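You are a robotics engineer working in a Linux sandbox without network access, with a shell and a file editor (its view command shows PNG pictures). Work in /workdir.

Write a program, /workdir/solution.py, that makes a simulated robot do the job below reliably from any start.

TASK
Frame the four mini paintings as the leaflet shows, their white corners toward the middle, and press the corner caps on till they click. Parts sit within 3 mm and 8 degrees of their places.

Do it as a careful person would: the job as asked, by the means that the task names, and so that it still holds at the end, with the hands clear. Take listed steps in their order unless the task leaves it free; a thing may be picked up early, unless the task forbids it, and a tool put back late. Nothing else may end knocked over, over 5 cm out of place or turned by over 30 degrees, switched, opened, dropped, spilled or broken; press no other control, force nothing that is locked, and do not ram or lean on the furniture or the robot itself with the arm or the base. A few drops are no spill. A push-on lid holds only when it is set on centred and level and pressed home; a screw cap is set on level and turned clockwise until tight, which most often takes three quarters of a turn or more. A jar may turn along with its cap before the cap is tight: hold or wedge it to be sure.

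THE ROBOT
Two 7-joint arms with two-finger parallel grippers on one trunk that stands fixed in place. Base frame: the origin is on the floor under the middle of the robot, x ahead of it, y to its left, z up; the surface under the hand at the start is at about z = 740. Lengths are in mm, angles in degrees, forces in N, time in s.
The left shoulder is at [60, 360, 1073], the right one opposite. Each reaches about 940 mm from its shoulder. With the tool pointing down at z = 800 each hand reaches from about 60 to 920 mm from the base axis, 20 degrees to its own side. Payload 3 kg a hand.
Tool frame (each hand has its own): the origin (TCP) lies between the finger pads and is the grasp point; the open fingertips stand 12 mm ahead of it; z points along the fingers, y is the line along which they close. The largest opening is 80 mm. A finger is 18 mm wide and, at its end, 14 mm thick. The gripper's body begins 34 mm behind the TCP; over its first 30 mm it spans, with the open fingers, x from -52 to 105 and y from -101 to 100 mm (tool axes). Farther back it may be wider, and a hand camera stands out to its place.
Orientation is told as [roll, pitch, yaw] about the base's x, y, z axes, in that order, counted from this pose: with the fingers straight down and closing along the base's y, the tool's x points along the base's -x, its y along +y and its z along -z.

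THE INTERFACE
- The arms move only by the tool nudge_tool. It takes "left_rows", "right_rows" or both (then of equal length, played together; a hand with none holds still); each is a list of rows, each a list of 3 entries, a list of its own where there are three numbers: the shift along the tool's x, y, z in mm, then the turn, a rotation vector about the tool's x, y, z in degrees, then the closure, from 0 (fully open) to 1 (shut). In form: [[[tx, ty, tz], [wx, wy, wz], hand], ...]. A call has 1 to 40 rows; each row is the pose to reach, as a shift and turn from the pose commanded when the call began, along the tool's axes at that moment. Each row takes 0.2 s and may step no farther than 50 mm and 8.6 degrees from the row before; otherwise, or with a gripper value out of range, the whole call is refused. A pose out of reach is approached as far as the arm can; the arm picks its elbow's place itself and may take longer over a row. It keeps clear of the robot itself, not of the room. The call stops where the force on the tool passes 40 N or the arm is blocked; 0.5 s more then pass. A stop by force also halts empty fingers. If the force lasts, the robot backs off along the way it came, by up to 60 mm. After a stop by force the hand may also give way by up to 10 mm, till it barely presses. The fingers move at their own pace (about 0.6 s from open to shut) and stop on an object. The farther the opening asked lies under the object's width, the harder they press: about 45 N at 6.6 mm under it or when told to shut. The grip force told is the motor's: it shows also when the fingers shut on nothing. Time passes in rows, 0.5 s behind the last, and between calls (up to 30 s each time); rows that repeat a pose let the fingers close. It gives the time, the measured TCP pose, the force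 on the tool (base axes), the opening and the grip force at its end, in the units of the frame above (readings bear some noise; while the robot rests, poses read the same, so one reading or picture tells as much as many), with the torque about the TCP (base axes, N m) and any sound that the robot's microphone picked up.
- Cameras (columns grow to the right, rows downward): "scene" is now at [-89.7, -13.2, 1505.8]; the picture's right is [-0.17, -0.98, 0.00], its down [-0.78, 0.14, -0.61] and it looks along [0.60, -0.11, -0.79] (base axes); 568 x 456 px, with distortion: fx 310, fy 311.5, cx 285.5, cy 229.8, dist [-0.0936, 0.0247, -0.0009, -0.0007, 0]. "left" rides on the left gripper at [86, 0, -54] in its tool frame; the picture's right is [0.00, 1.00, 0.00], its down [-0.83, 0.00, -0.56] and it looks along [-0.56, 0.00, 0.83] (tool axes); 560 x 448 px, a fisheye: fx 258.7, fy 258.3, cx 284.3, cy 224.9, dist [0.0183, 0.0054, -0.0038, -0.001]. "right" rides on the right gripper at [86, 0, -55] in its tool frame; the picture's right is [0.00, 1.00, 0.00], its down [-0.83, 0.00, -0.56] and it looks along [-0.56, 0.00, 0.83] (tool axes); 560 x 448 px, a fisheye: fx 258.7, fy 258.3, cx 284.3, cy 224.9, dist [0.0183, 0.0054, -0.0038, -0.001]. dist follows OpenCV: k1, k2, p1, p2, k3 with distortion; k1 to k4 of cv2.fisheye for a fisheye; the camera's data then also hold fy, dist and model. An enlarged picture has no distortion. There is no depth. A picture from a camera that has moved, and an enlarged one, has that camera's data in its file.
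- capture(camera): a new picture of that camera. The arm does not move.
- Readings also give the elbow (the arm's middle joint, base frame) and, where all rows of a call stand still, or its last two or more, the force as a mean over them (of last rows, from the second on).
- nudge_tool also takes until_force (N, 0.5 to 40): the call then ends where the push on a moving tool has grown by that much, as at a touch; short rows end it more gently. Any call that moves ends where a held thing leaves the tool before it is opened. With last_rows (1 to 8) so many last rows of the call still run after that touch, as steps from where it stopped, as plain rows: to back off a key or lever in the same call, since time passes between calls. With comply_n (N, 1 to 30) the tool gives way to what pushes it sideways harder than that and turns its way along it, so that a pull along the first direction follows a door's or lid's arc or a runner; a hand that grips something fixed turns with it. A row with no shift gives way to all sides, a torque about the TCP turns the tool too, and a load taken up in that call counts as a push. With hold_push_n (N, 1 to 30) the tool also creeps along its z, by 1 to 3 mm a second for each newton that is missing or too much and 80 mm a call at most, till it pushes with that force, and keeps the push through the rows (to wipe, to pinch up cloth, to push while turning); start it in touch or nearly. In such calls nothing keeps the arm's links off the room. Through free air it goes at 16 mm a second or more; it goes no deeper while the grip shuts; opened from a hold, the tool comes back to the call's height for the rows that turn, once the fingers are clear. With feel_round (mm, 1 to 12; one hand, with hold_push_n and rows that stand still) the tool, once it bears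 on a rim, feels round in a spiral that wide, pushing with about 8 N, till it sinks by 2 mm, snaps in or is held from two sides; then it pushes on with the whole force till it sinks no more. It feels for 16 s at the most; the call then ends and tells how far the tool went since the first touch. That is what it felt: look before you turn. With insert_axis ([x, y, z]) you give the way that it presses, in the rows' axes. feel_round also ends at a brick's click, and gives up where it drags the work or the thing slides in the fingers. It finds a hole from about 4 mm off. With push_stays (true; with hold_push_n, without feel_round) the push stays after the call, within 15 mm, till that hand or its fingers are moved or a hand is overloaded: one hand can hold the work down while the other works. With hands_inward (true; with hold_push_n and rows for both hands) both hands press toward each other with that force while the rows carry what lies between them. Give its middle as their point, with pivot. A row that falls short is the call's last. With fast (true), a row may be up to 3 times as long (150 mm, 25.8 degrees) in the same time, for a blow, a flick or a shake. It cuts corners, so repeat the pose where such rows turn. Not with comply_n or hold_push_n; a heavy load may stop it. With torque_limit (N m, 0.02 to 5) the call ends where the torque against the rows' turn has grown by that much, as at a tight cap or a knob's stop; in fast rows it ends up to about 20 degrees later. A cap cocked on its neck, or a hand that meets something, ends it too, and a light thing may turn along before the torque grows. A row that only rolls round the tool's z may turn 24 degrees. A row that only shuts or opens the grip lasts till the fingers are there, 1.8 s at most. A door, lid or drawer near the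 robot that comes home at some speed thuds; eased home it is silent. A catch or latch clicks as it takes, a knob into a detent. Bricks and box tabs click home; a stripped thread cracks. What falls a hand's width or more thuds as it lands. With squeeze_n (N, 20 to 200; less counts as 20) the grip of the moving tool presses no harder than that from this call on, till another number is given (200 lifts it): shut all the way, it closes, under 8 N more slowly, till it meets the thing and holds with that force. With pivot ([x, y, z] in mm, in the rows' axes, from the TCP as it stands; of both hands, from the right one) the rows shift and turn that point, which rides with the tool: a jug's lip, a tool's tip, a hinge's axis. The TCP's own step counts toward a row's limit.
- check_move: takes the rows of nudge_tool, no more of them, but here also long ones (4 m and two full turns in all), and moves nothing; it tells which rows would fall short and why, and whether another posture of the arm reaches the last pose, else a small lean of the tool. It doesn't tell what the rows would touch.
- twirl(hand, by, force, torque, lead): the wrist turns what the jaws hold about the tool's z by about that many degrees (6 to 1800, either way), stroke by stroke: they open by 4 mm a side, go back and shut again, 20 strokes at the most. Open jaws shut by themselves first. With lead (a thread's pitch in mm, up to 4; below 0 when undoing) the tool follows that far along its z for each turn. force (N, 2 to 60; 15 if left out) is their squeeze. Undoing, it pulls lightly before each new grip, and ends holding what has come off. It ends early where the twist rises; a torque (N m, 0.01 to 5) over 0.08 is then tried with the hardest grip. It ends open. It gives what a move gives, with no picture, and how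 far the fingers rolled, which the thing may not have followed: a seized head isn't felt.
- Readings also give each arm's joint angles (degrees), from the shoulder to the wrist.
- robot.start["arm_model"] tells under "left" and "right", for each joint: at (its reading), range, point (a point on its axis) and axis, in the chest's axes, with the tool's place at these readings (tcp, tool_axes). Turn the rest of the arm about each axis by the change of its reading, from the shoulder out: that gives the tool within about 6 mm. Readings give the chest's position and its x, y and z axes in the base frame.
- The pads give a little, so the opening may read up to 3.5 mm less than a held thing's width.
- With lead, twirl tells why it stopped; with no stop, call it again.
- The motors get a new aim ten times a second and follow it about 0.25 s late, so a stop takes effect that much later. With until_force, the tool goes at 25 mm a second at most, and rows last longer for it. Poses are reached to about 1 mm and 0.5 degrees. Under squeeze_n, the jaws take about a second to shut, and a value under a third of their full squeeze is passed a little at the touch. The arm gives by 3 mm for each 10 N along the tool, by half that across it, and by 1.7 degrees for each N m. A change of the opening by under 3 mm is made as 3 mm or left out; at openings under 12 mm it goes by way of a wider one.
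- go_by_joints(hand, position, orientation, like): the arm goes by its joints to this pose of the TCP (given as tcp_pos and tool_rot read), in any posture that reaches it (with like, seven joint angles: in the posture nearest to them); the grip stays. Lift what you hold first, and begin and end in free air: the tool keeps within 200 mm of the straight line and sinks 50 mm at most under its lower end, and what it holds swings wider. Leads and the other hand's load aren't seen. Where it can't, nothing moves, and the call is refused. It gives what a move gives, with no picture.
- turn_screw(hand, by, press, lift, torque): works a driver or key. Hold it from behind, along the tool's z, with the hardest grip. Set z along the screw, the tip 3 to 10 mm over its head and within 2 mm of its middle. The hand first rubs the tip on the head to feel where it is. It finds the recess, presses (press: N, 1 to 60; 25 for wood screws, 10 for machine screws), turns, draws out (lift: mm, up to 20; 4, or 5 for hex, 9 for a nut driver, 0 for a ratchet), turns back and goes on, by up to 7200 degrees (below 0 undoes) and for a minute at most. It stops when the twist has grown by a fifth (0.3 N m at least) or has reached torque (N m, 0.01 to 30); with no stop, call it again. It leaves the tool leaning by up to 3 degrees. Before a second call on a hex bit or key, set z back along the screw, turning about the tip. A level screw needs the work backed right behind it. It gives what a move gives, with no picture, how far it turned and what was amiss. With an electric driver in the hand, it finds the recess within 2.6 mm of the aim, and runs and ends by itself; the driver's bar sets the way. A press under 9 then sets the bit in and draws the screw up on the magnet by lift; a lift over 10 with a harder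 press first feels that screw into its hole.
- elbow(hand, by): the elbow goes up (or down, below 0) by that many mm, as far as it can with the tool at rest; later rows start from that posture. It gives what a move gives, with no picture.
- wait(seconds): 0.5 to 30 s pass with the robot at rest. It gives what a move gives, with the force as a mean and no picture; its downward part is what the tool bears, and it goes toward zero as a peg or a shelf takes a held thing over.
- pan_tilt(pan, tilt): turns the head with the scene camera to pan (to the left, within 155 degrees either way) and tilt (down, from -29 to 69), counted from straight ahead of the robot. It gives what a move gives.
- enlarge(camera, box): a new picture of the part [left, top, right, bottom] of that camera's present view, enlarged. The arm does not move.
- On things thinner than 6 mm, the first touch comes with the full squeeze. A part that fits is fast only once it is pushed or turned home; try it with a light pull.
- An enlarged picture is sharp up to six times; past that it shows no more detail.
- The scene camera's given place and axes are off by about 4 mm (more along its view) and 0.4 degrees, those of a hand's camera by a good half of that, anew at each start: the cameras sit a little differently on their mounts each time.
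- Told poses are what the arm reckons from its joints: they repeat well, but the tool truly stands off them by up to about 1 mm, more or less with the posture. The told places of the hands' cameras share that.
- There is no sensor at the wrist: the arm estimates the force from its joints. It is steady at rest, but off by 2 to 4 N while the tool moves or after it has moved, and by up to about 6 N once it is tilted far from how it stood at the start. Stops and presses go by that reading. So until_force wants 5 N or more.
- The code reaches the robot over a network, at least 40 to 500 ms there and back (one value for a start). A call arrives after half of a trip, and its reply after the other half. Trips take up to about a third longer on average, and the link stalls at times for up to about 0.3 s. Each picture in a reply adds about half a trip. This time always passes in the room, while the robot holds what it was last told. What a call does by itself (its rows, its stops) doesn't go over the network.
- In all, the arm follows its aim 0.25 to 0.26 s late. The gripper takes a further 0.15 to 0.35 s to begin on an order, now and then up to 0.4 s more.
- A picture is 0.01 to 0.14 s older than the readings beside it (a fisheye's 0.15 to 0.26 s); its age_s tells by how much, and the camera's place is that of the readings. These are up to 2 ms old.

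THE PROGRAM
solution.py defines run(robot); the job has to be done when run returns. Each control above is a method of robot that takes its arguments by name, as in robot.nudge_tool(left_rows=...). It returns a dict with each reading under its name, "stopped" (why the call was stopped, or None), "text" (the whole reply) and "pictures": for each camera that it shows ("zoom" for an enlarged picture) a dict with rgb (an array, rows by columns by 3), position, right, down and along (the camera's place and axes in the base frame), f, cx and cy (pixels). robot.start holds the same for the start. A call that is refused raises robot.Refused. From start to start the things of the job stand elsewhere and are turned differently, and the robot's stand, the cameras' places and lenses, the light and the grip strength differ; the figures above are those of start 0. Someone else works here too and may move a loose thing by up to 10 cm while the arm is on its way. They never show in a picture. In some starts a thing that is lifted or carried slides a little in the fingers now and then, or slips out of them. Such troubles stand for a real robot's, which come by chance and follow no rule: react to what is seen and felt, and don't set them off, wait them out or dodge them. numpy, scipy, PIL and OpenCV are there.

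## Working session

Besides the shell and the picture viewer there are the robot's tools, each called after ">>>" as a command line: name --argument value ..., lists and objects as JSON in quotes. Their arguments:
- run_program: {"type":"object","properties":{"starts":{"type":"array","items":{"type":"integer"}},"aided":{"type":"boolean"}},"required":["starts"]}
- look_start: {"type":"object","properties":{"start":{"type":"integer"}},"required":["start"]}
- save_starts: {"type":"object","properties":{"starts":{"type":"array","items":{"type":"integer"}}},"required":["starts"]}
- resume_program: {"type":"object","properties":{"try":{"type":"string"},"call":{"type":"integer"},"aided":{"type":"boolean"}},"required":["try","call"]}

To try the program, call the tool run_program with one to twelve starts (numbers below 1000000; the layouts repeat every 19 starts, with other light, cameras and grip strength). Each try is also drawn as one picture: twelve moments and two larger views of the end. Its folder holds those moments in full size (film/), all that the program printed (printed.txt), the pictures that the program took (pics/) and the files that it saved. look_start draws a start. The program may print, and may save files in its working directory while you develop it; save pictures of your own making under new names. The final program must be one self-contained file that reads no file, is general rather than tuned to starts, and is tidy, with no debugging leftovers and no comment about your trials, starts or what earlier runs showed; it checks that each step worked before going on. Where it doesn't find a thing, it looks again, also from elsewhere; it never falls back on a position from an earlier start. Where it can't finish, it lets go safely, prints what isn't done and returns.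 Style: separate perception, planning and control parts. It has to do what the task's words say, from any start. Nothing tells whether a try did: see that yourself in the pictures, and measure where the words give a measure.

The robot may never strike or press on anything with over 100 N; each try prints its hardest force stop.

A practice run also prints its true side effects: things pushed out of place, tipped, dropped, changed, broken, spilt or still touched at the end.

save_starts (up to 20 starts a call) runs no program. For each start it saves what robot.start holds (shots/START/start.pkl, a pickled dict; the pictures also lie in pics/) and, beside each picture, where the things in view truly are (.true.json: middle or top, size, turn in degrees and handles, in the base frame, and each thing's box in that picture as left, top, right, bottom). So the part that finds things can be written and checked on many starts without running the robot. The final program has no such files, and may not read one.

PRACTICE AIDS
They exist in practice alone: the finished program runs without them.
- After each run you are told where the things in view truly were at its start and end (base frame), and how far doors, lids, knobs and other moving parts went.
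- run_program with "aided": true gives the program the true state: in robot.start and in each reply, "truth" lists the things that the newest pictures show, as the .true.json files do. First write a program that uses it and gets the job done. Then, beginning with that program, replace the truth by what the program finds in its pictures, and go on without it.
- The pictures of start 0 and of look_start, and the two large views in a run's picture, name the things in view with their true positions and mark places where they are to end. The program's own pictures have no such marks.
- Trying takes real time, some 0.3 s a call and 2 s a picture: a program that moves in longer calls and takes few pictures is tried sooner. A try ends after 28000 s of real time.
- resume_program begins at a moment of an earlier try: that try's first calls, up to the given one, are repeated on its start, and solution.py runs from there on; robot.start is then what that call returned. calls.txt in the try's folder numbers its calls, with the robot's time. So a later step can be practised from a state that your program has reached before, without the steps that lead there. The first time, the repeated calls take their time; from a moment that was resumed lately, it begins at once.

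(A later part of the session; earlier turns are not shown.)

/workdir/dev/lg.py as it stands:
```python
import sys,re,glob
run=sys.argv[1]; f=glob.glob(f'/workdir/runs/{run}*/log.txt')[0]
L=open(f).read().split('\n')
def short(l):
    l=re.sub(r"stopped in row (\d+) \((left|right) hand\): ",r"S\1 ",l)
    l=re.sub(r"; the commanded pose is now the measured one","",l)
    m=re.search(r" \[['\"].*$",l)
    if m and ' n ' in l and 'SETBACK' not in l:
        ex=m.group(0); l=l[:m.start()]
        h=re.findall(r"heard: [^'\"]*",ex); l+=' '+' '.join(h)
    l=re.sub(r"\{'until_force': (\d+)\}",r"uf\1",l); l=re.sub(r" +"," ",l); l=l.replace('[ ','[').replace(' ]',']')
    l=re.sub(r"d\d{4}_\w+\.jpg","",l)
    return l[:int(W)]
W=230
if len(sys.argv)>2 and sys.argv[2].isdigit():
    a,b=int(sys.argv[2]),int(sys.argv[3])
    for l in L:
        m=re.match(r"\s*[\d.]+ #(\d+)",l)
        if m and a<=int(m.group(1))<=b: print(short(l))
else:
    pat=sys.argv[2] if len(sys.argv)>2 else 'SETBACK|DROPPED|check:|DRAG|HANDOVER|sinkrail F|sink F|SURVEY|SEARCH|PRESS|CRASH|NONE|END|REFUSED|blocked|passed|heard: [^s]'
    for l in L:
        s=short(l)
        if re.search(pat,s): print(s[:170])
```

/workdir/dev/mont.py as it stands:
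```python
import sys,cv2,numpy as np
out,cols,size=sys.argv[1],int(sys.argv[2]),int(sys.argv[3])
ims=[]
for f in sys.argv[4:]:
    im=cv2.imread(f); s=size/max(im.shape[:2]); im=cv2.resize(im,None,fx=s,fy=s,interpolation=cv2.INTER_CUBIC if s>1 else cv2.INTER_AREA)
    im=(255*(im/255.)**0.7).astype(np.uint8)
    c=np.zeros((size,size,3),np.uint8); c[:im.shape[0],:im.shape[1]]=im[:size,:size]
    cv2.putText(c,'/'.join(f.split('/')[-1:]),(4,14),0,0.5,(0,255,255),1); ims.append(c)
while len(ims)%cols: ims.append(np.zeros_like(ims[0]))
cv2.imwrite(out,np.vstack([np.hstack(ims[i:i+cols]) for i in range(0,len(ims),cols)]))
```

>>> run_program --starts '[38,39,40,42]' --aided true

```text
start 38: the program ran to its end; ended at 959 s after 699 calls; force stops 0; side effects: none; picture: runs/015_start38/film.png
truly, at the start (base frame, mm): spacer block middle [438.0, 110.0, 768.0], turned -87.0 degrees; teal mini painting middle [607.0, -267.0, 766.0], turned -24.0 degrees; spacer block middle [342.0, -362.0, 768.0], turned -161.0 degrees; pink mini painting middle [600.0, 110.0, 766.0], turned 90.0 degrees; spacer block middle [375.0, 83.0, 768.0], turned 149.0 degrees; blue mini painting middle [496.0, -461.0, 757.0], turned 179.0 degrees; spacer block middle [356.0, -295.0, 768.0], turned -42.0 degrees; gold mini painting middle [515.0, 110.0, 766.0], turned -90.0 degrees; long rail middle [485.0, 190.0, 770.0], turned 0.0 degrees; short rail middle [485.0, -350.0, 770.0], turned 0.0 degrees; long rail middle [485.0, 245.0, 770.0], turned 0.0 degrees; short rail middle [485.0, -405.0, 770.0], turned 0.0 degrees; corner cap middle [457.0, 287.0, 747.0], turned -4.0 degrees; corner cap middle [653.0, -149.0, 747.0], turned -91.0 degrees; corner cap middle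 [329.0, -193.0, 765.0], turned 81.0 degrees; corner cap middle [330.0, -61.0, 765.0], turned -80.0 degrees
truly, at the end (base frame, mm): teal mini painting middle [535.0, -36.0, 783.0], turned -88.0 degrees; spacer block middle [534.0, -124.0, 777.0], turned -92.0 degrees; pink mini painting middle [535.0, -123.0, 783.0], turned -92.0 degrees; blue mini painting middle [466.0, -123.0, 783.0], turned -89.0 degrees; gold mini painting middle [467.0, -35.0, 783.0], turned -89.0 degrees; long rail middle [585.0, -79.0, 779.0], turned -90.0 degrees; short rail middle [501.0, -184.0, 779.0], turned 0.0 degrees; long rail middle [416.0, -79.0, 779.0], turned -90.0 degrees; short rail middle [501.0, 25.0, 779.0], turned 0.0 degrees; corner cap middle [585.0, 24.0, 798.0], turned 114.0 degrees; corner cap middle [584.0, -184.0, 798.0], turned 114.0 degrees; folded teal painting shirt middle [730.0, 566.0, 771.0], turned -89.0 degrees; red long-sleeved shirt middle [462.0, 574.0, 765.0], its own corners (two of the hem, then the upper outer ends) [[514.0, 490.0, 743.0], [468.0, 695.0, 742.0], [443.0, 619.0, 743.0], [484.0, 544.0, 748.0]], the middle of its top edge [383.0, 591.0, 747.0], 16% lying open; folded teal painting shirt middle [740.0, 570.0, 750.0], turned -91.0 degrees
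placed 16 setbacks 7 clock 958.9

start 39: the program ran to its end; ended at 725 s after 509 calls; force stops 0; side effects: none; picture: runs/015_start39/film.png
truly, at the start (base frame, mm): spacer block middle [562.0, 420.0, 768.0], turned 76.0 degrees; teal mini painting middle [515.0, -120.0, 766.0], turned 90.0 degrees; spacer block middle [438.0, -120.0, 768.0], turned -94.0 degrees; pink mini painting middle [600.0, 260.0, 766.0], turned 90.0 degrees; spacer block middle [333.0, 269.0, 768.0], turned -92.0 degrees; blue mini painting middle [600.0, -120.0, 766.0], turned -90.0 degrees; spacer block middle [370.0, -120.0, 768.0], turned -85.0 degrees; gold mini painting middle [515.0, 260.0, 766.0], turned -90.0 degrees; long rail middle [485.0, 340.0, 770.0], turned 0.0 degrees; short rail middle [485.0, -200.0, 770.0], turned 0.0 degrees; long rail middle [393.0, 440.0, 768.0], turned -32.0 degrees; short rail middle [509.0, -321.0, 749.0], turned -11.0 degrees; corner cap middle [335.0, 335.0, 765.0], turned 90.0 degrees; corner cap middle [327.0, -220.0, 765.0], turned -107.0 degrees; corner cap middle [374.0, -59.0, 765.0], turned -125.0 degrees; corner cap middle [326.0, -33.0, 765.0], turned -64.0 degrees
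truly, at the end (base frame, mm): teal mini painting middle [535.0, 114.0, 783.0], turned -90.0 degrees; spacer block middle [466.0, 26.0, 777.0], turned -90.0 degrees; pink mini painting middle [535.0, 26.0, 783.0], turned -90.0 degrees; blue mini painting middle [466.0, 26.0, 783.0], turned -90.0 degrees; spacer block middle [535.0, 26.0, 777.0], turned -90.0 degrees; gold mini painting middle [467.0, 116.0, 783.0], turned -90.0 degrees; long rail middle [416.0, 71.0, 779.0], turned -90.0 degrees; short rail middle [501.0, -34.0, 779.0], turned 0.0 degrees; long rail middle [585.0, 70.0, 779.0], turned -90.0 degrees; short rail middle [500.0, 175.0, 779.0], turned -180.0 degrees; corner cap middle [416.0, 175.0, 798.0], turned 69.0 degrees; corner cap middle [584.0, 175.0, 798.0], turned -48.0 degrees; corner cap middle [416.0, -33.0, 798.0], turned -97.0 degrees; corner cap middle [584.0, -33.0, 798.0], turned -95.0 degrees; folded teal painting shirt middle [730.0, 716.0, 771.0], turned -89.0 degrees; red long-sleeved shirt middle [461.0, 724.0, 765.0], its own corners (two of the hem, then the upper outer ends) [[513.0, 640.0, 743.0], [468.0, 845.0, 742.0], [443.0, 769.0, 743.0], [484.0, 694.0, 748.0]], the middle of its top edge [383.0, 741.0, 747.0], 16% lying open
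placed 16 setbacks 2 clock 724.8

start 40: the program ran to its end; ended at 750 s after 565 calls; force stops 0; side effects: none; picture: runs/015_start40/film.png
truly, at the start (base frame, mm): spacer block middle [309.0, 46.0, 768.0], turned 36.0 degrees; teal mini painting middle [419.0, -156.0, 766.0], turned 142.0 degrees; spacer block middle [576.0, -247.0, 768.0], turned 38.0 degrees; pink mini painting middle [550.0, 210.0, 766.0], turned 90.0 degrees; spacer block middle [264.0, 162.0, 763.0], turned 115.0 degrees; blue mini painting middle [550.0, -170.0, 766.0], turned -90.0 degrees; spacer block middle [324.0, -324.0, 768.0], turned 91.0 degrees; gold mini painting middle [472.0, 202.0, 766.0], turned 77.0 degrees; long rail middle [435.0, 290.0, 770.0], turned 0.0 degrees; short rail middle [400.0, -243.0, 770.0], turned -9.0 degrees; long rail middle [564.0, 346.0, 770.0], turned 175.0 degrees; short rail middle [480.0, -355.0, 765.0], turned 157.0 degrees; corner cap middle [412.0, 248.0, 765.0], turned -57.0 degrees; corner cap middle [254.0, -28.0, 747.0], turned -9.0 degrees; corner cap middle [336.0, -48.0, 765.0], turned 178.0 degrees; corner cap middle [318.0, -149.0, 765.0], turned 26.0 degrees
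truly, at the end (base frame, mm): teal mini painting middle [484.0, 63.0, 783.0], turned -92.0 degrees; pink mini painting middle [484.0, -24.0, 783.0], turned -90.0 degrees; blue mini painting middle [416.0, -25.0, 783.0], turned -90.0 degrees; gold mini painting middle [417.0, 63.0, 783.0], turned -90.0 degrees; long rail middle [366.0, 20.0, 779.0], turned 90.0 degrees; short rail middle [450.0, -84.0, 779.0], turned 0.0 degrees; long rail middle [535.0, 20.0, 779.0], turned 90.0 degrees; short rail middle [451.0, 125.0, 779.0], turned 180.0 degrees; corner cap middle [367.0, 124.0, 798.0], turned -68.0 degrees; corner cap middle [535.0, 124.0, 798.0], turned -79.0 degrees; corner cap middle [534.0, -84.0, 798.0], turned 41.0 degrees; folded teal painting shirt middle [680.0, 665.0, 771.0], turned -89.0 degrees; folded teal painting shirt middle [690.0, 669.0, 750.0], turned -91.0 degrees; red long-sleeved shirt middle [412.0, 674.0, 765.0], its own corners (two of the hem, then the upper outer ends) [[464.0, 590.0, 743.0], [419.0, 795.0, 742.0], [394.0, 719.0, 743.0], [434.0, 644.0, 748.0]], the middle of its top edge [333.0, 690.0, 747.0], 16% lying open
placed 16 setbacks 6 clock 750.4

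start 42: the program ran to its end; ended at 1156 s after 774 calls; force stops 0; side effects: none; picture: runs/015_start42/film.png
truly, at the start (base frame, mm): spacer block middle [382.0, 178.0, 768.0], turned -51.0 degrees; teal mini painting middle [459.0, -237.0, 766.0], turned -87.0 degrees; spacer block middle [366.0, -247.0, 768.0], turned -112.0 degrees; pink mini painting middle [550.0, 160.0, 766.0], turned 90.0 degrees; spacer block middle [287.0, 157.0, 768.0], turned -7.0 degrees; blue mini painting middle [550.0, -220.0, 766.0], turned -90.0 degrees; spacer block middle [290.0, -213.0, 768.0], turned 52.0 degrees; gold mini painting middle [460.0, 139.0, 766.0], turned 93.0 degrees; long rail middle [435.0, 240.0, 770.0], turned 0.0 degrees; short rail middle [435.0, -300.0, 770.0], turned 0.0 degrees; long rail middle [494.0, 282.0, 770.0], turned 4.0 degrees; short rail middle [374.0, -366.0, 770.0], turned 168.0 degrees; corner cap middle [306.0, 28.0, 765.0], turned -143.0 degrees; corner cap middle [614.0, -138.0, 747.0], turned 153.0 degrees; corner cap middle [295.0, 102.0, 765.0], turned 147.0 degrees; corner cap middle [312.0, -140.0, 765.0], turned -109.0 degrees
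truly, at the end (base frame, mm): teal mini painting middle [485.0, 13.0, 783.0], turned -88.0 degrees; pink mini painting middle [484.0, -73.0, 783.0], turned -92.0 degrees; spacer block middle [484.0, 14.0, 777.0], turned -89.0 degrees; blue mini painting middle [416.0, -75.0, 783.0], turned -90.0 degrees; gold mini painting middle [416.0, 13.0, 783.0], turned -89.0 degrees; long rail middle [534.0, -29.0, 779.0], turned -90.0 degrees; short rail middle [450.0, -134.0, 779.0], turned 0.0 degrees; long rail middle [365.0, -30.0, 779.0], turned -90.0 degrees; short rail middle [449.0, 75.0, 779.0], turned -180.0 degrees; corner cap middle [366.0, 74.0, 798.0], turned -143.0 degrees; corner cap middle [534.0, -134.0, 798.0], turned 148.0 degrees; corner cap middle [535.0, 65.0, 798.0], turned 180.0 degrees; corner cap middle [366.0, -134.0, 798.0], turned -77.0 degrees; folded teal painting shirt middle [680.0, 615.0, 771.0], turned -89.0 degrees; folded teal painting shirt middle [690.0, 619.0, 750.0], turned -91.0 degrees; red long-sleeved shirt middle [412.0, 624.0, 765.0], its own corners (two of the hem, then the upper outer ends) [[464.0, 540.0, 743.0], [419.0, 745.0, 742.0], [394.0, 669.0, 743.0], [434.0, 594.0, 748.0]], the middle of its top edge [333.0, 640.0, 747.0], 16% lying open
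placed 16 setbacks 11 clock 1155.6
```

```bash
cd /workdir; for s in 38 39 40 42; do echo == $s; python3 dev/lg.py 015_start$s "DROPPED|SETBACK|SURVEY|PRESS|DRAG|HANDOVER|SETDOWN|found|CRASH" | grep -v "#36 found" | cut -c1-170; done
```

```text
== 38
 0.0 #0 SURVEY (300,)
 74.2 #48 SETDOWN
 106.9 #71 DROPPED spacer [-88.3 -137.1 71.8] y113 t0
 108.2 #72 SETBACK the part has slipped ['fit_in', 'travel', 'follow_route', 'go', 'check_load']
 109.8 #74 found spacer 0.81 [-104.3 -163. 9.9] y120 t0 | true spacer block d[0.2 -0.4 -1.1] y-61.0 t0
 225.3 #179 DROPPED teal painting [69.7 -30.8 70.] y-68 t0
 226.9 #180 SETBACK the part has slipped ['fit_in', 'travel', 'follow_route', 'go', 'check_load']
 228.5 #182 found teal painting 0.67 [112.5 -74.2 25.4] y101 t138 | true teal mini painting d[14.2 -2. -2.1] y-79.0 t59
 306.5 #236 found teal painting 0.50 [96.8 -73.7 27.2] y104 t141 | true teal mini painting d[-2.3 -0.4 -0.3] y-80.0 t59
 310.5 #239 found teal painting 0.47 [93.3 -73.2 11.3] y100 t167 | true teal mini painting d[-5.9 0.6 -16.3] y-80.0 t59
 317.1 #242 found teal painting 0.56 [99.1 -71.9 26.8] y-80 t60 | true teal mini painting d[0.1 1.2 -0.8] y-80.0 t59
 317.1 #242 SETBACK the part is not where it was ['assemble', 'advance', 'fetch', 'inspect']
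 339.8 #257 SETDOWN
 424.7 #328 DROPPED long rail [31.5 126.2 76.1] y-50 t1
 425.9 #329 SETBACK the part has slipped ['fit_in', 'travel', 'follow_route', 'go', 'check_load']
 427.5 #331 found long rail 0.20 [26.1 182.1 11.1] y150 t73 | true long rail d[-5.2 5.7 -2.3] y-29.0 t107
 432.1 #334 found long rail 0.67 [31.8 177.6 13.3] y151 t107 | true long rail d[0.5 1.2 -0.7] y-29.0 t107
 491.3 #375 HANDOVER
 495.0 #377 DROPPED long rail [114.6 21.1 251.] y50 t51
 496.2 #378 SETBACK the part has slipped ['hand_over', 'travel', 'follow_route', 'go', 'check_load']
 497.8 #380 found long rail 0.45 [137.4 -15.1 9.1] y48 t84 | true long rail d[-0.8 -0.8 -2.7] y-132.0 t83
 503.1 #383 found long rail 0.35 [132.4 -20.5 11.] y-132 t84 | true long rail d[-5.1 -4.9 -0.7] y-132.0 t83
 510.1 #386 found long rail 0.29 [132.4 -18. 13.2] y-132 t84 | true long rail d[-4.5 -3.5 1.6] y-132.0 t83
 518.9 #389 SURVEY (250,)
 548.6 #415 found short rail 0.65 [-15.1 -270.1 12.7] y0 t0 | true short rail d[1.3 0. -1.4] y0.0 t0
 548.6 #415 found short rail 0.64 [-15. -324.9 12.7] y-0 t0 | true short rail d[1.5 0.2 -1.4] y0.0 t0
 548.6 #415 found cap 0.70 [-172.2 -112.3 6.7] y0 t0 | true corner cap d[-0.2 0.4 -2.3] y81.0 t0
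 548.6 #415 found cap 0.70 [-170.2 17.8 6.8] y0 t0 | true corner cap d[0.3 -1.4 -2.3] y-80.0 t0
 548.6 #415 found cap 0.69 [-36.6 -193.1 6.8] y0 t0 | true short rail d[-20.5 77. -7.3] y0.0 t0
 548.6 #415 found cap 0.51 [-42.9 367. -11.3] y0 t0 | true corner cap d[-0.3 0.1 -2.3] y-4.0 t88
 548.6 #415 found long rail 0.56 [137.6 -14.3 11.3] y-132 t84 | true long rail d[1.2 0.3 -0.8] y-132.0 t83
 586.8 #428 found long rail 0.36 [137.3 -14.7 12.5] y48 t82 | true long rail d[1.1 -0.1 0.4] y-132.0 t83
 594.6 #431 found long rail 0.58 [137.7 -14.4 11.6] y-132 t84 | true long rail d[1.2 -0.2 -0.3] y-132.0 t83
 594.6 #431 SETBACK the part is not where it was ['assemble', 'advance', 'fetch', 'inspect']
 616.7 #444 HANDOVER
 641.7 #460 DROPPED long rail [100.5 -18.6 214.2] y-132 t35
 642.9 #461 SETBACK the part has slipped ['fit_in', 'travel', 'follow_route', 'go', 'check_load']
 644.5 #463 found long rail 0.40 [91.1 -19.1 17.4] y72 t98 | true long rail d[-2.1 1. -2.2] y-108.0 t90
 650.4 #466 found long rail 0.57 [92. -19.9 18.1] y72 t90 | true long rail d[-0.5 1. -1.4] y-108.0 t90
 670.9 #478 HANDOVER
 793.5 #579 SETDOWN
 908.2 #667 SETDOWN
== 39
 0.0 #0 SURVEY (300,)
 183.0 #121 DROPPED spacer [70.4 196.1 71.6] y83 t0
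 185.9 #122 SETBACK the part has slipped ['fit_in', 'travel', 'follow_route', 'go', 'check_load']
 187.6 #124 found spacer 0.23 [79.8 241.2 17.3] y12 t90 | true spacer block d[13.9 6.9 -9.3] y128.0 t90
 192.1 #127 found spacer 0.37 [67.2 235.2 27.2] y16 t90 | true spacer block d[0.3 0.8 0.1] y128.0 t90
 201.1 #130 found spacer 0.38 [65.9 234.4 27.4] y-179 t90 | true spacer block d[0.5 1. 0.1] y128.0 t90
 208.7 #133 found spacer 0.64 [66.5 234.6 27.3] y-46 t90 | true spacer block d[0.1 1. 0.] y128.0 t90
 231.3 #145 SETDOWN
 318.2 #211 DROPPED pink painting [49.9 -13.7 71.] y-67 t2
 321.7 #212 SETBACK the part has slipped ['fit_in', 'travel', 'follow_route', 'go', 'check_load']
 323.4 #214 found pink painting 0.69 [97.9 17.4 16.8] y-47 t9 | true pink mini painting d[0.2 1.1 -0.1] y-47.0 t11
 534.8 #377 HANDOVER
== 40
 0.0 #0 SURVEY (300,)
 99.3 #72 DROPPED spacer [-55.2 40.2 72.] y79 t0
 101.7 #73 SETBACK the part has slipped ['fit_in', 'travel', 'follow_route', 'go', 'check_load']
 103.4 #75 found spacer 0.73 [-72.3 44.3 18.7] y-111 t1 | true spacer block d[0.5 -0. -1.4] y69.0 t0
 178.2 #136 SETBACK the jaws did not get the part ['assemble', 'advance', 'fetch', 'take']
 203.4 #150 found spacer 0.46 [-194.4 143. -2.7] y-65 t90 | true spacer block d[0.6 -0.7 -1.5] y114.0 t90
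 214.6 #154 found spacer 0.53 [-195.5 142.5 -1.8] y-66 t90 | true spacer block d[-0.5 0.5 -1.2] y114.0 t90
 214.6 #154 SETBACK the part is not where it was ['assemble', 'advance', 'fetch', 'inspect']
 237.0 #168 SETDOWN
 280.3 #206 found gold painting 0.69 [21.7 182.5 7.8] y77 t0 | true gold mini painting d[-0.4 0.2 -1.6] y77.0 t0
 280.3 #206 SETBACK the part is not where it was ['assemble', 'advance', 'fetch', 'inspect']
 560.4 #430 DROPPED cap [-75.4 128. 68.8] y0 t0
 562.2 #431 SETBACK the part has slipped ['fit_in', 'travel', 'follow_route', 'go', 'check_load']
 563.8 #433 found cap 0.69 [-54.5 193.4 6.7] y-0 t0 | true corner cap d[0.7 -0.4 -2.] y-57.0 t0
 682.2 #517 SETDOWN
 686.8 #519 DROPPED cap [-40.4 -167.6 127.3] y-69 t113
 688.5 #520 SETBACK the part has slipped ['set_down', 'travel', 'follow_route', 'go', 'check_load']
 690.1 #522 found cap 0.70 [-24.6 -251.5 6.7] y-0 t0 | true corner cap d[-0.4 -2.8 -1.5] y13.0 t87
 706.3 #533 SETDOWN
== 42
 0.0 #0 SURVEY (300,)
 89.3 #49 SETDOWN
 142.6 #87 found spacer 0.75 [-88.1 -207.6 10.] y65 t0 | true spacer block d[2.5 -1.7 -1.3] y65.0 t0
 142.6 #87 SETBACK the part is not where it was ['assemble', 'advance', 'fetch', 'inspect']
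 161.4 #101 DROPPED spacer [14. -73.2 72.3] y85 t0
 164.0 #102 SETBACK the part has slipped ['fit_in', 'travel', 'follow_route', 'go', 'check_load']
 165.8 #104 found spacer 0.33 [-44.8 -131.3 20.9] y56 t82 | true spacer block d[-1.4 -3.8 -2.4] y57.0 t83
 170.4 #107 found spacer 0.31 [-43.5 -128.6 23.7] y-123 t83 | true spacer block d[-0.4 -1.1 -0.3] y57.0 t83
 177.8 #110 found spacer 0.49 [-44.7 -127.4 24.1] y-123 t83 | true spacer block d[0.3 0.2 1.2] y57.0 t83
 197.6 #121 SETDOWN
 225.9 #140 DROPPED spacer [-1. -96.6 71.7] y-90 t0
 228.7 #141 SETBACK the part has slipped ['fit_in', 'travel', 'follow_route', 'go', 'check_load']
 230.5 #143 found spacer 0.81 [-42.2 -149.1 10.2] y90 t0 | true spacer block d[0.4 -0.3 -0.5] y90.0 t0
 320.5 #206 DROPPED spacer [-27.9 99.2 71.6] y-62 t1
 323.4 #207 SETBACK the part has slipped ['fit_in', 'travel', 'follow_route', 'go', 'check_load']
 325.2 #209 found spacer 0.66 [-51.5 119.1 18.] y-50 t13 | true spacer block d[1.2 -0.3 -1.2] y-51.0 t13
 379.9 #247 DROPPED gold painting [-5.3 109.5 74.9] y47 t7
 382.7 #248 SETBACK the part has slipped ['fit_in', 'travel', 'follow_route', 'go', 'check_load']
 384.5 #250 found gold painting 0.58 [-17.5 123.7 14.7] y69 t10 | true gold mini painting d[1.7 0.4 -1.6] y70.0 t10
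 404.7 #265 DROPPED gold painting [-28.4 81.9 74.4] y16 t10
 407.5 #266 SETBACK the part has slipped ['fit_in', 'travel', 'follow_route', 'go', 'check_load']
 409.3 #268 found gold painting 0.35 [-24.3 90.2 30.9] y-84 t57 | true gold mini painting d[-7.5 -4.3 2.7] y27.0 t23
 413.4 #271 found gold painting 0.60 [-16. 94.8 27.6] y27 t23 | true gold mini painting d[1.4 -0.1 -0.5] y27.0 t23
 541.5 #353 DROPPED teal painting [38.4 -88.8 70.] y-89 t0
 544.3 #354 SETBACK the part has slipped ['fit_in', 'travel', 'follow_route', 'go', 'check_load']
 546.1 #356 found teal painting 0.51 [29.4 -155.6 8.2] y-88 t0 | true teal mini painting d[0.5 -0.5 -5.5] y-87.0 t6
 550.1 #359 found teal painting 0.57 [29. -155.1 8.3] y-87 t0 | true teal mini painting d[0.4 -0.5 -5.4] y-87.0 t6
 556.6 #365 found teal painting 0.59 [29.5 -153.4 11.1] y-87 t6 | true teal mini painting d[0.7 1. -2.] y-87.0 t6
 556.6 #365 SETBACK the part is not where it was ['assemble', 'advance', 'fetch', 'inspect']
 635.5 #419 PRESS HOME
 768.6 #512 SETDOWN
 903.8 #612 DROPPED cap [-32.9 128.6 68.6] y7 t0
 905.8 #613 SETBACK the part has slipped ['fit_in', 'travel', 'follow_route', 'go', 'check_load']
 907.6 #615 found cap 0.70 [-118.4 133.7 6.7] y-0 t0 | true corner cap d[0.4 1.1 -1.9] y144.0 t0
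 928.3 #630 DROPPED cap [35.8 117.9 69.4] y176 t0
 930.1 #631 SETBACK the part has slipped ['fit_in', 'travel', 'follow_route', 'go', 'check_load']
 931.9 #633 found cap 0.70 [3.1 131.9 6.8] y-0 t0 | true corner cap d[2.6 2.4 -3.9] y167.0 t74
1043.0 #702 SETDOWN
1080.8 #723 SETDOWN
1114.9 #744 DROPPED cap [94.2 -139.3 69.4] y175 t0
1116.9 #745 SETBACK the part has slipped ['fit_in', 'travel', 'follow_route', 'go', 'check_load']
1118.8 #747 found cap 0.70 [108.1 -193.2 6.7] y-0 t0 | true corner cap d[2.1 -1. -1.6] y131.0 t0
```

```bash
cd /workdir && python3 dev/lg.py 015_start42 "PLACED cap" ; python3 dev/lg.py 015_start42 631 672 | cut -c1-230
```

```text
 882.9 #597 PLACED cap [-84. 104. 39.8] y-0 t0
 968.2 #658 PLACED cap [84. 104. 39.8] y-0 t0
1011.7 #686 PLACED cap [-84. -104. 39.8] y0 t0
1150.7 #772 PLACED cap [84. -104. 39.8] y0 t0
 930.1 #631 r n 1 to [483.5 86.4 834.5] err [0.1 -0.3 0.] 0.1 F [-0.4, 0.4, -0.7] gap 0.0 q [35 32 12 112 -10 37 58] 
 930.1 #631 SETBACK the part has slipped ['fit_in', 'travel', 'follow_route', 'go', 'check_load']
 931.9 #632 r n 5 to [483.5 86.3 834.5] err [0.1 -0.2 0.] 0.1 F [-0.6, 0.3, -0.6] gap 0.0 q [35 32 12 112 -10 37 58] 
 931.9 #632 SEARCH NEAR
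 931.9 #633 anchor [-0.1 1.2 -0.5]
 931.9 #633 found cap 0.70 [3.1 131.9 6.8] y-0 t0 | true corner cap d[2.6 2.4 -3.9] y167.0 t74
 931.9 #633 FETCH cap [3.1 131.9 6.8] y-0 t0
 931.9 #633 first r c2.7 p5 r0 w15/35 g[3.8 0. 9.] fit [84. 104. 39.8] y90 t0
 937.2 #635 r n 15 to [453.6 105.2 842.1] err [0.1 -0.5 -0.5] 0.1 F [-0.8, 0.2, -1.0] gap 35.1 q [23 35 29 110 -27 46 -22] 
 937.2 #636 anchor [1. -1.7 0.3]
 937.2 #637 examine 0.52 [0. 134.7 7.4] y-0 t0 moved [-3.1 2.8 0.7]  | true corner cap d[0.4 3.5 -2.9] y167.0 t74
 937.2 #637 first r c1.6 p5 r0 w15/35 g[0.8 0. 9.2] fit [84. 104. 39.7] y90 t0
 940.3 #639 r n 2 to [451.5 103.3 801.3] err [-0.4 -0.1 0.2] 0.0 F [0.7, 0.1, -0.3] gap 35.1 q [25 39 27 110 -30 42 -20] 
 940.3 #639 first r c1.6 p5 r0 w15/35 g[0.8 0. 9.2] fit [84. 104. 39.7] y90 t0
 941.9 #640 r n 2 to [451.5 103.3 797.3] err [-0.6 -0.2 -0.1] 0.1 F [0.9, 0.0, -0.2] gap 35.1 q [25 39 26 110 -30 42 -20] 
 943.1 #641 r n 2 to [451.5 103.3 797.3] err [-0.5 -0.2 -0.] 0.1 F [0.8, 0.0, -0.4] gap 35.1 q [25 39 26 110 -30 42 -20] 
 944.3 #642 r n 2 to [451.5 103.3 797.3] err [0.2 0.2 -0.] 0.1 F [0.6, 1.1, -1.7] gap 35.1 q [25 39 26 109 -30 42 -20] 
 947.1 #643 r n 10 to [451.5 103.3 773.3] err [0.1 0.1 0.1] 0.1 F [0.3, 0.6, -0.5] gap 35.1 q [26 42 25 108 -32 40 -19] uf8 
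 949.4 #644 r n 1 to [451.5 103.4 773.4] err [0.1 0. 0.] 0.1 F [0.5, 0.7, -0.4] gap 14.3 q [26 42 25 108 -32 40 -19] {'squeeze_n': 30} 
 951.3 #645 r n 5 to [451.5 103.4 803.4] err [0.3 -0.3 0.1] 0.1 F [0.2, 1.6, -0.7] gap 14.3 q [25 39 27 110 -30 43 -20] 
 951.3 #645 next r c0.2 p5 r0 w15/15 g[0.9 0. 9.3] fit [84. 104. 39.7] y90 t0
 953.6 #647 r n 6 to [535.4 72.5 827.7] err [0. -0.2 0.3] 0.3 F [-0.2, 0.9, -0.8] gap 14.3 q [20 40 26 102 -28 48 -29] 
 953.6 #649 grip 0.56 slid [-1.3 -0.1 -0.7] [0. -0.1 0.] | true corner cap d[0.5 4.7 -1.7] y170.0 t75
 953.6 #649 post 0.43 [-0.2 2.1 -0.] 
 953.6 #649 sight board [-0.7 -1.9 0.2] target [-0.8 -2.2 0.7] sup 0.66 
 955.9 #650 r n 2 to [534.6 69. 816.9] err [-0.7 -0. -0.2] 0.2 F [0.7, 1.0, -0.6] gap 14.3 q [20 41 25 102 -28 47 -29] 
 957.1 #651 r n 2 to [534.6 69. 816.9] err [0.3 -0. -0.4] 0.2 F [0.2, 1.0, -0.5] gap 14.3 q [20 41 25 102 -28 47 -29] 
 958.3 #652 r n 2 to [534.6 69. 816.9] err [0.3 -0. -0.2] 0.2 F [0.2, 1.1, -0.5] gap 14.3 q [20 41 25 102 -28 47 -29] 
 960.6 #653 r n 6 to [534.6 69. 801.9] err [0.8 0.7 3.8] 0.4 F [0.5, 0.9, -0.3] gap 14.0 q [20 42 25 101 -28 46 -30] uf7 S6 TOUCH 
 960.6 #653 sink True [0.8 0.7 -0.2]
 962.7 #654 r n 6 to [535.4 69.7 791.7] err [0. -1.2 12.2] 0.0 F [-0.8, 1.2, 1.4] gap 14.0 q [20 43 25 102 -28 46 -30] uf20 S6 TOUCH 
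 964.9 #655 r n 6 to [535.4 68.5 789.9] err [0.5 0.4 13.8] 0.1 F [0.0, -0.2, 0.5] gap 14.0 q [20 43 25 101 -28 46 -30] uf28 S6 TOUCH 
 966.2 #656 r n 1 to [535.9 68.9 803.7] err [-0.7 0.3 0.] 0.1 F [1.7, -0.4, 1.9] gap 27.0 q [20 43 25 101 -28 46 -30] 
 968.2 #657 r n 6 to [535.6 69. 863.7] err [-0.8 0.2 -0.5] 0.1 F [0.4, 0.7, -0.3] gap 27.0 q [18 36 27 102 -25 51 -32] 
 968.2 #658 seated 0.48 [0.6 -0.1 -2.9] [-0.6 1.6 -0.]  | true corner cap d[0.3 4.3 -3.7] y179.0 t88
 968.2 #658 PLACED cap [84. 104. 39.8] y-0 t0
 968.2 #658 FETCH cap [-138.4 -109.7 6.7] y-0 t0
 968.2 #658 first l c1.8 p-0 r0 w15/35 g[-0. 0. 7.7] fit [-84. -104. 39.8] y180 t0
 974.3 #660 r n 20 to [600. -544.1 1077.] err [-4.4 -0.5 -0.7] 0.1 F [1.0, 0.8, -1.5] gap 27.0 q [-21 3 2 114 0 63 -49] 
 975.5 #661 r n 2 to [600. -544.1 1077.] err [-0.2 0.4 -0.4] 0.1 F [0.0, 0.9, -0.8] gap 27.0 q [-20 4 2 113 0 63 -49] 
 981.5 #663 l n 23 to [312.1 -143.7 841.4] err [-0.4 0.1 0.7] 0.2 F [-0.2, -1.9, -0.3] gap 35.4 q [46 25 17 124 -13 33 43] 
 981.5 #664 anchor [0.2 2.9 0.1]
 981.5 #665 examine 0.82 [-137.6 -109.9 6.9] y0 t0 moved [0.8 -0.2 0.1]  | true corner cap d[1.1 -1. -1.1] y-109.0 t0
 981.5 #665 first l c0.6 p-0 r0 w15/35 g[-0. 0. 7.7] fit [-84. -104. 39.8] y180 t0
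 984.7 #667 l n 2 to [313.1 -141. 799.7] err [0.8 -0.3 0.6] 0.3 F [-0.8, -1.1, 0.3] gap 35.4 q [47 30 15 124 -16 28 44] 
 984.7 #668 examine 0.79 [-138. -109.6 7.7] y0 t0 moved [-0.4 0.3 0.8]  | true corner cap d[0.7 -0.8 -0.3] y-109.0 t0
 984.7 #668 first l c0.6 p-0 r0 w15/35 g[-0. 0. 7.7] fit [-84. -104. 39.8] y180 t0
 987.5 #669 l n 2 to [312.7 -140.7 796.5] err [-0.3 -0.3 -0.5] 0.2 F [-0.2, -1.2, 0.2] gap 35.4 q [47 30 15 124 -16 28 44] 
 988.7 #670 l n 2 to [312.7 -140.7 796.5] err [-0.2 -0.3 -0.3] 0.2 F [-0.2, -1.2, 0.1] gap 35.4 q [47 30 15 124 -16 28 44] 
 989.9 #671 l n 2 to [312.7 -140.7 796.5] err [-0.1 -0.3 0.7] 0.3 F [-0.1, -1.0, -0.3] gap 35.4 q [47 30 15 124 -16 28 45] 
 992.8 #672 l n 10 to [312.7 -140.7 772.5] err [0.6 0.1 -0.5] 0.3 F [-1.6, -1.4, 0.3] gap 35.4 q [48 34 13 122 -18 26 46] uf8 
```

```bash
cd /workdir && R=runs/015_start42 && python3 dev/mont.py v/a.png 4 400 $R/d0637_ex.jpg $R/d0649_sight.jpg $R/d0649_post.jpg $R/d0658_seat.jpg $R/d0597_seat.jpg $R/d0686_seat.jpg $R/d0772_seat.jpg $R/d0665_ex.jpg; for r in runs/009_start* runs/014_start* runs/015_start*; do echo -n "$r: "; python3 dev/lg.py ${r#runs/} "seated|heard|PLACED cap" | grep -B2 "PLACED cap" | grep -o "seated [0-9.]* \[[^]]*\]\|heard: [a-z ]*" | tr '\n' ' ' | sed 's/heard: //g;s/seated //g'; echo; done
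```

```text
runs/009_start10: snap 0.77 [-0.1 -0.4 -0.1] snap 0.75 [-0.2 0.2 -0.6] snap 0.88 [-0.1 0.4 0.7] snap 0.81 [0.1 -0.2 0.] 
runs/009_start14: snap 0.83 [-0.4 -0.1 0.7] 0.85 [0.1 0.4 0.6] snap 0.74 [0.3 -0.4 -0.3] snap 0.76 [-0.4 -0.1 -0.2] 
runs/009_start3: snap 0.73 [-0.1 0.1 0.2] snap 0.78 [-0.4 0.3 -0.1] snap 0.83 [-0.3 0.1 0.3] snap 0.80 [-0.1 0.2 0.1] 
runs/009_start8: 
runs/014_start46: snap 0.83 [-0.1 -0.3 -0.1] snap 0.83 [-0.2 0.2 -0.2] 0.87 [-0.2 0.3 0.5] 0.83 [-0.2 -0.4 0.3] 
runs/014_start51: snap 0.86 [-0.1 0.1 0.8] snap 0.85 [0.3 -0.1 0.2] snap 0.81 [0. 0.1 0.6] 0.81 [-0.1 -0.1 -0.4] 
runs/014_start52: 
runs/014_start53: snap 0.83 [0.2 0.3 0.6] snap 0.87 [-0. -0.2 0.3] 0.82 [-0.3 -0.3 0.6] snap 0.77 [-0.2 -0.1 0.2] 
runs/015_start38: snap 0.80 [0.1 0.2 -0.1] snap 0.83 [0.1 0.1 0.5] 0.73 [-0.2 0.3 -0.4] 0.74 [-0.2 -0.2 -0.2] 
runs/015_start39: snap 0.84 [-0.4 -0.4 0.] snap 0.78 [-0.2 -0.2 -0.1] snap 0.77 [0.7 -0.1 -0.3] snap 0.81 [-0.2 -0.3 -0.5] 
runs/015_start40: 0.76 [-0.4 0.1 -0.3] snap 0.77 [-0. -0.5 -0.1] snap 0.85 [0.2 0.1 0.6] snap 0.79 [0.1 0.1 0.9] 
runs/015_start42: 0.74 [-0.2 -0.2 0.2] 0.48 [0.6 -0.1 -2.9] snap 0.73 [-0.1 0.1 0.3] snap 0.80 [-0.3 -0.4 -0.3] 
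```

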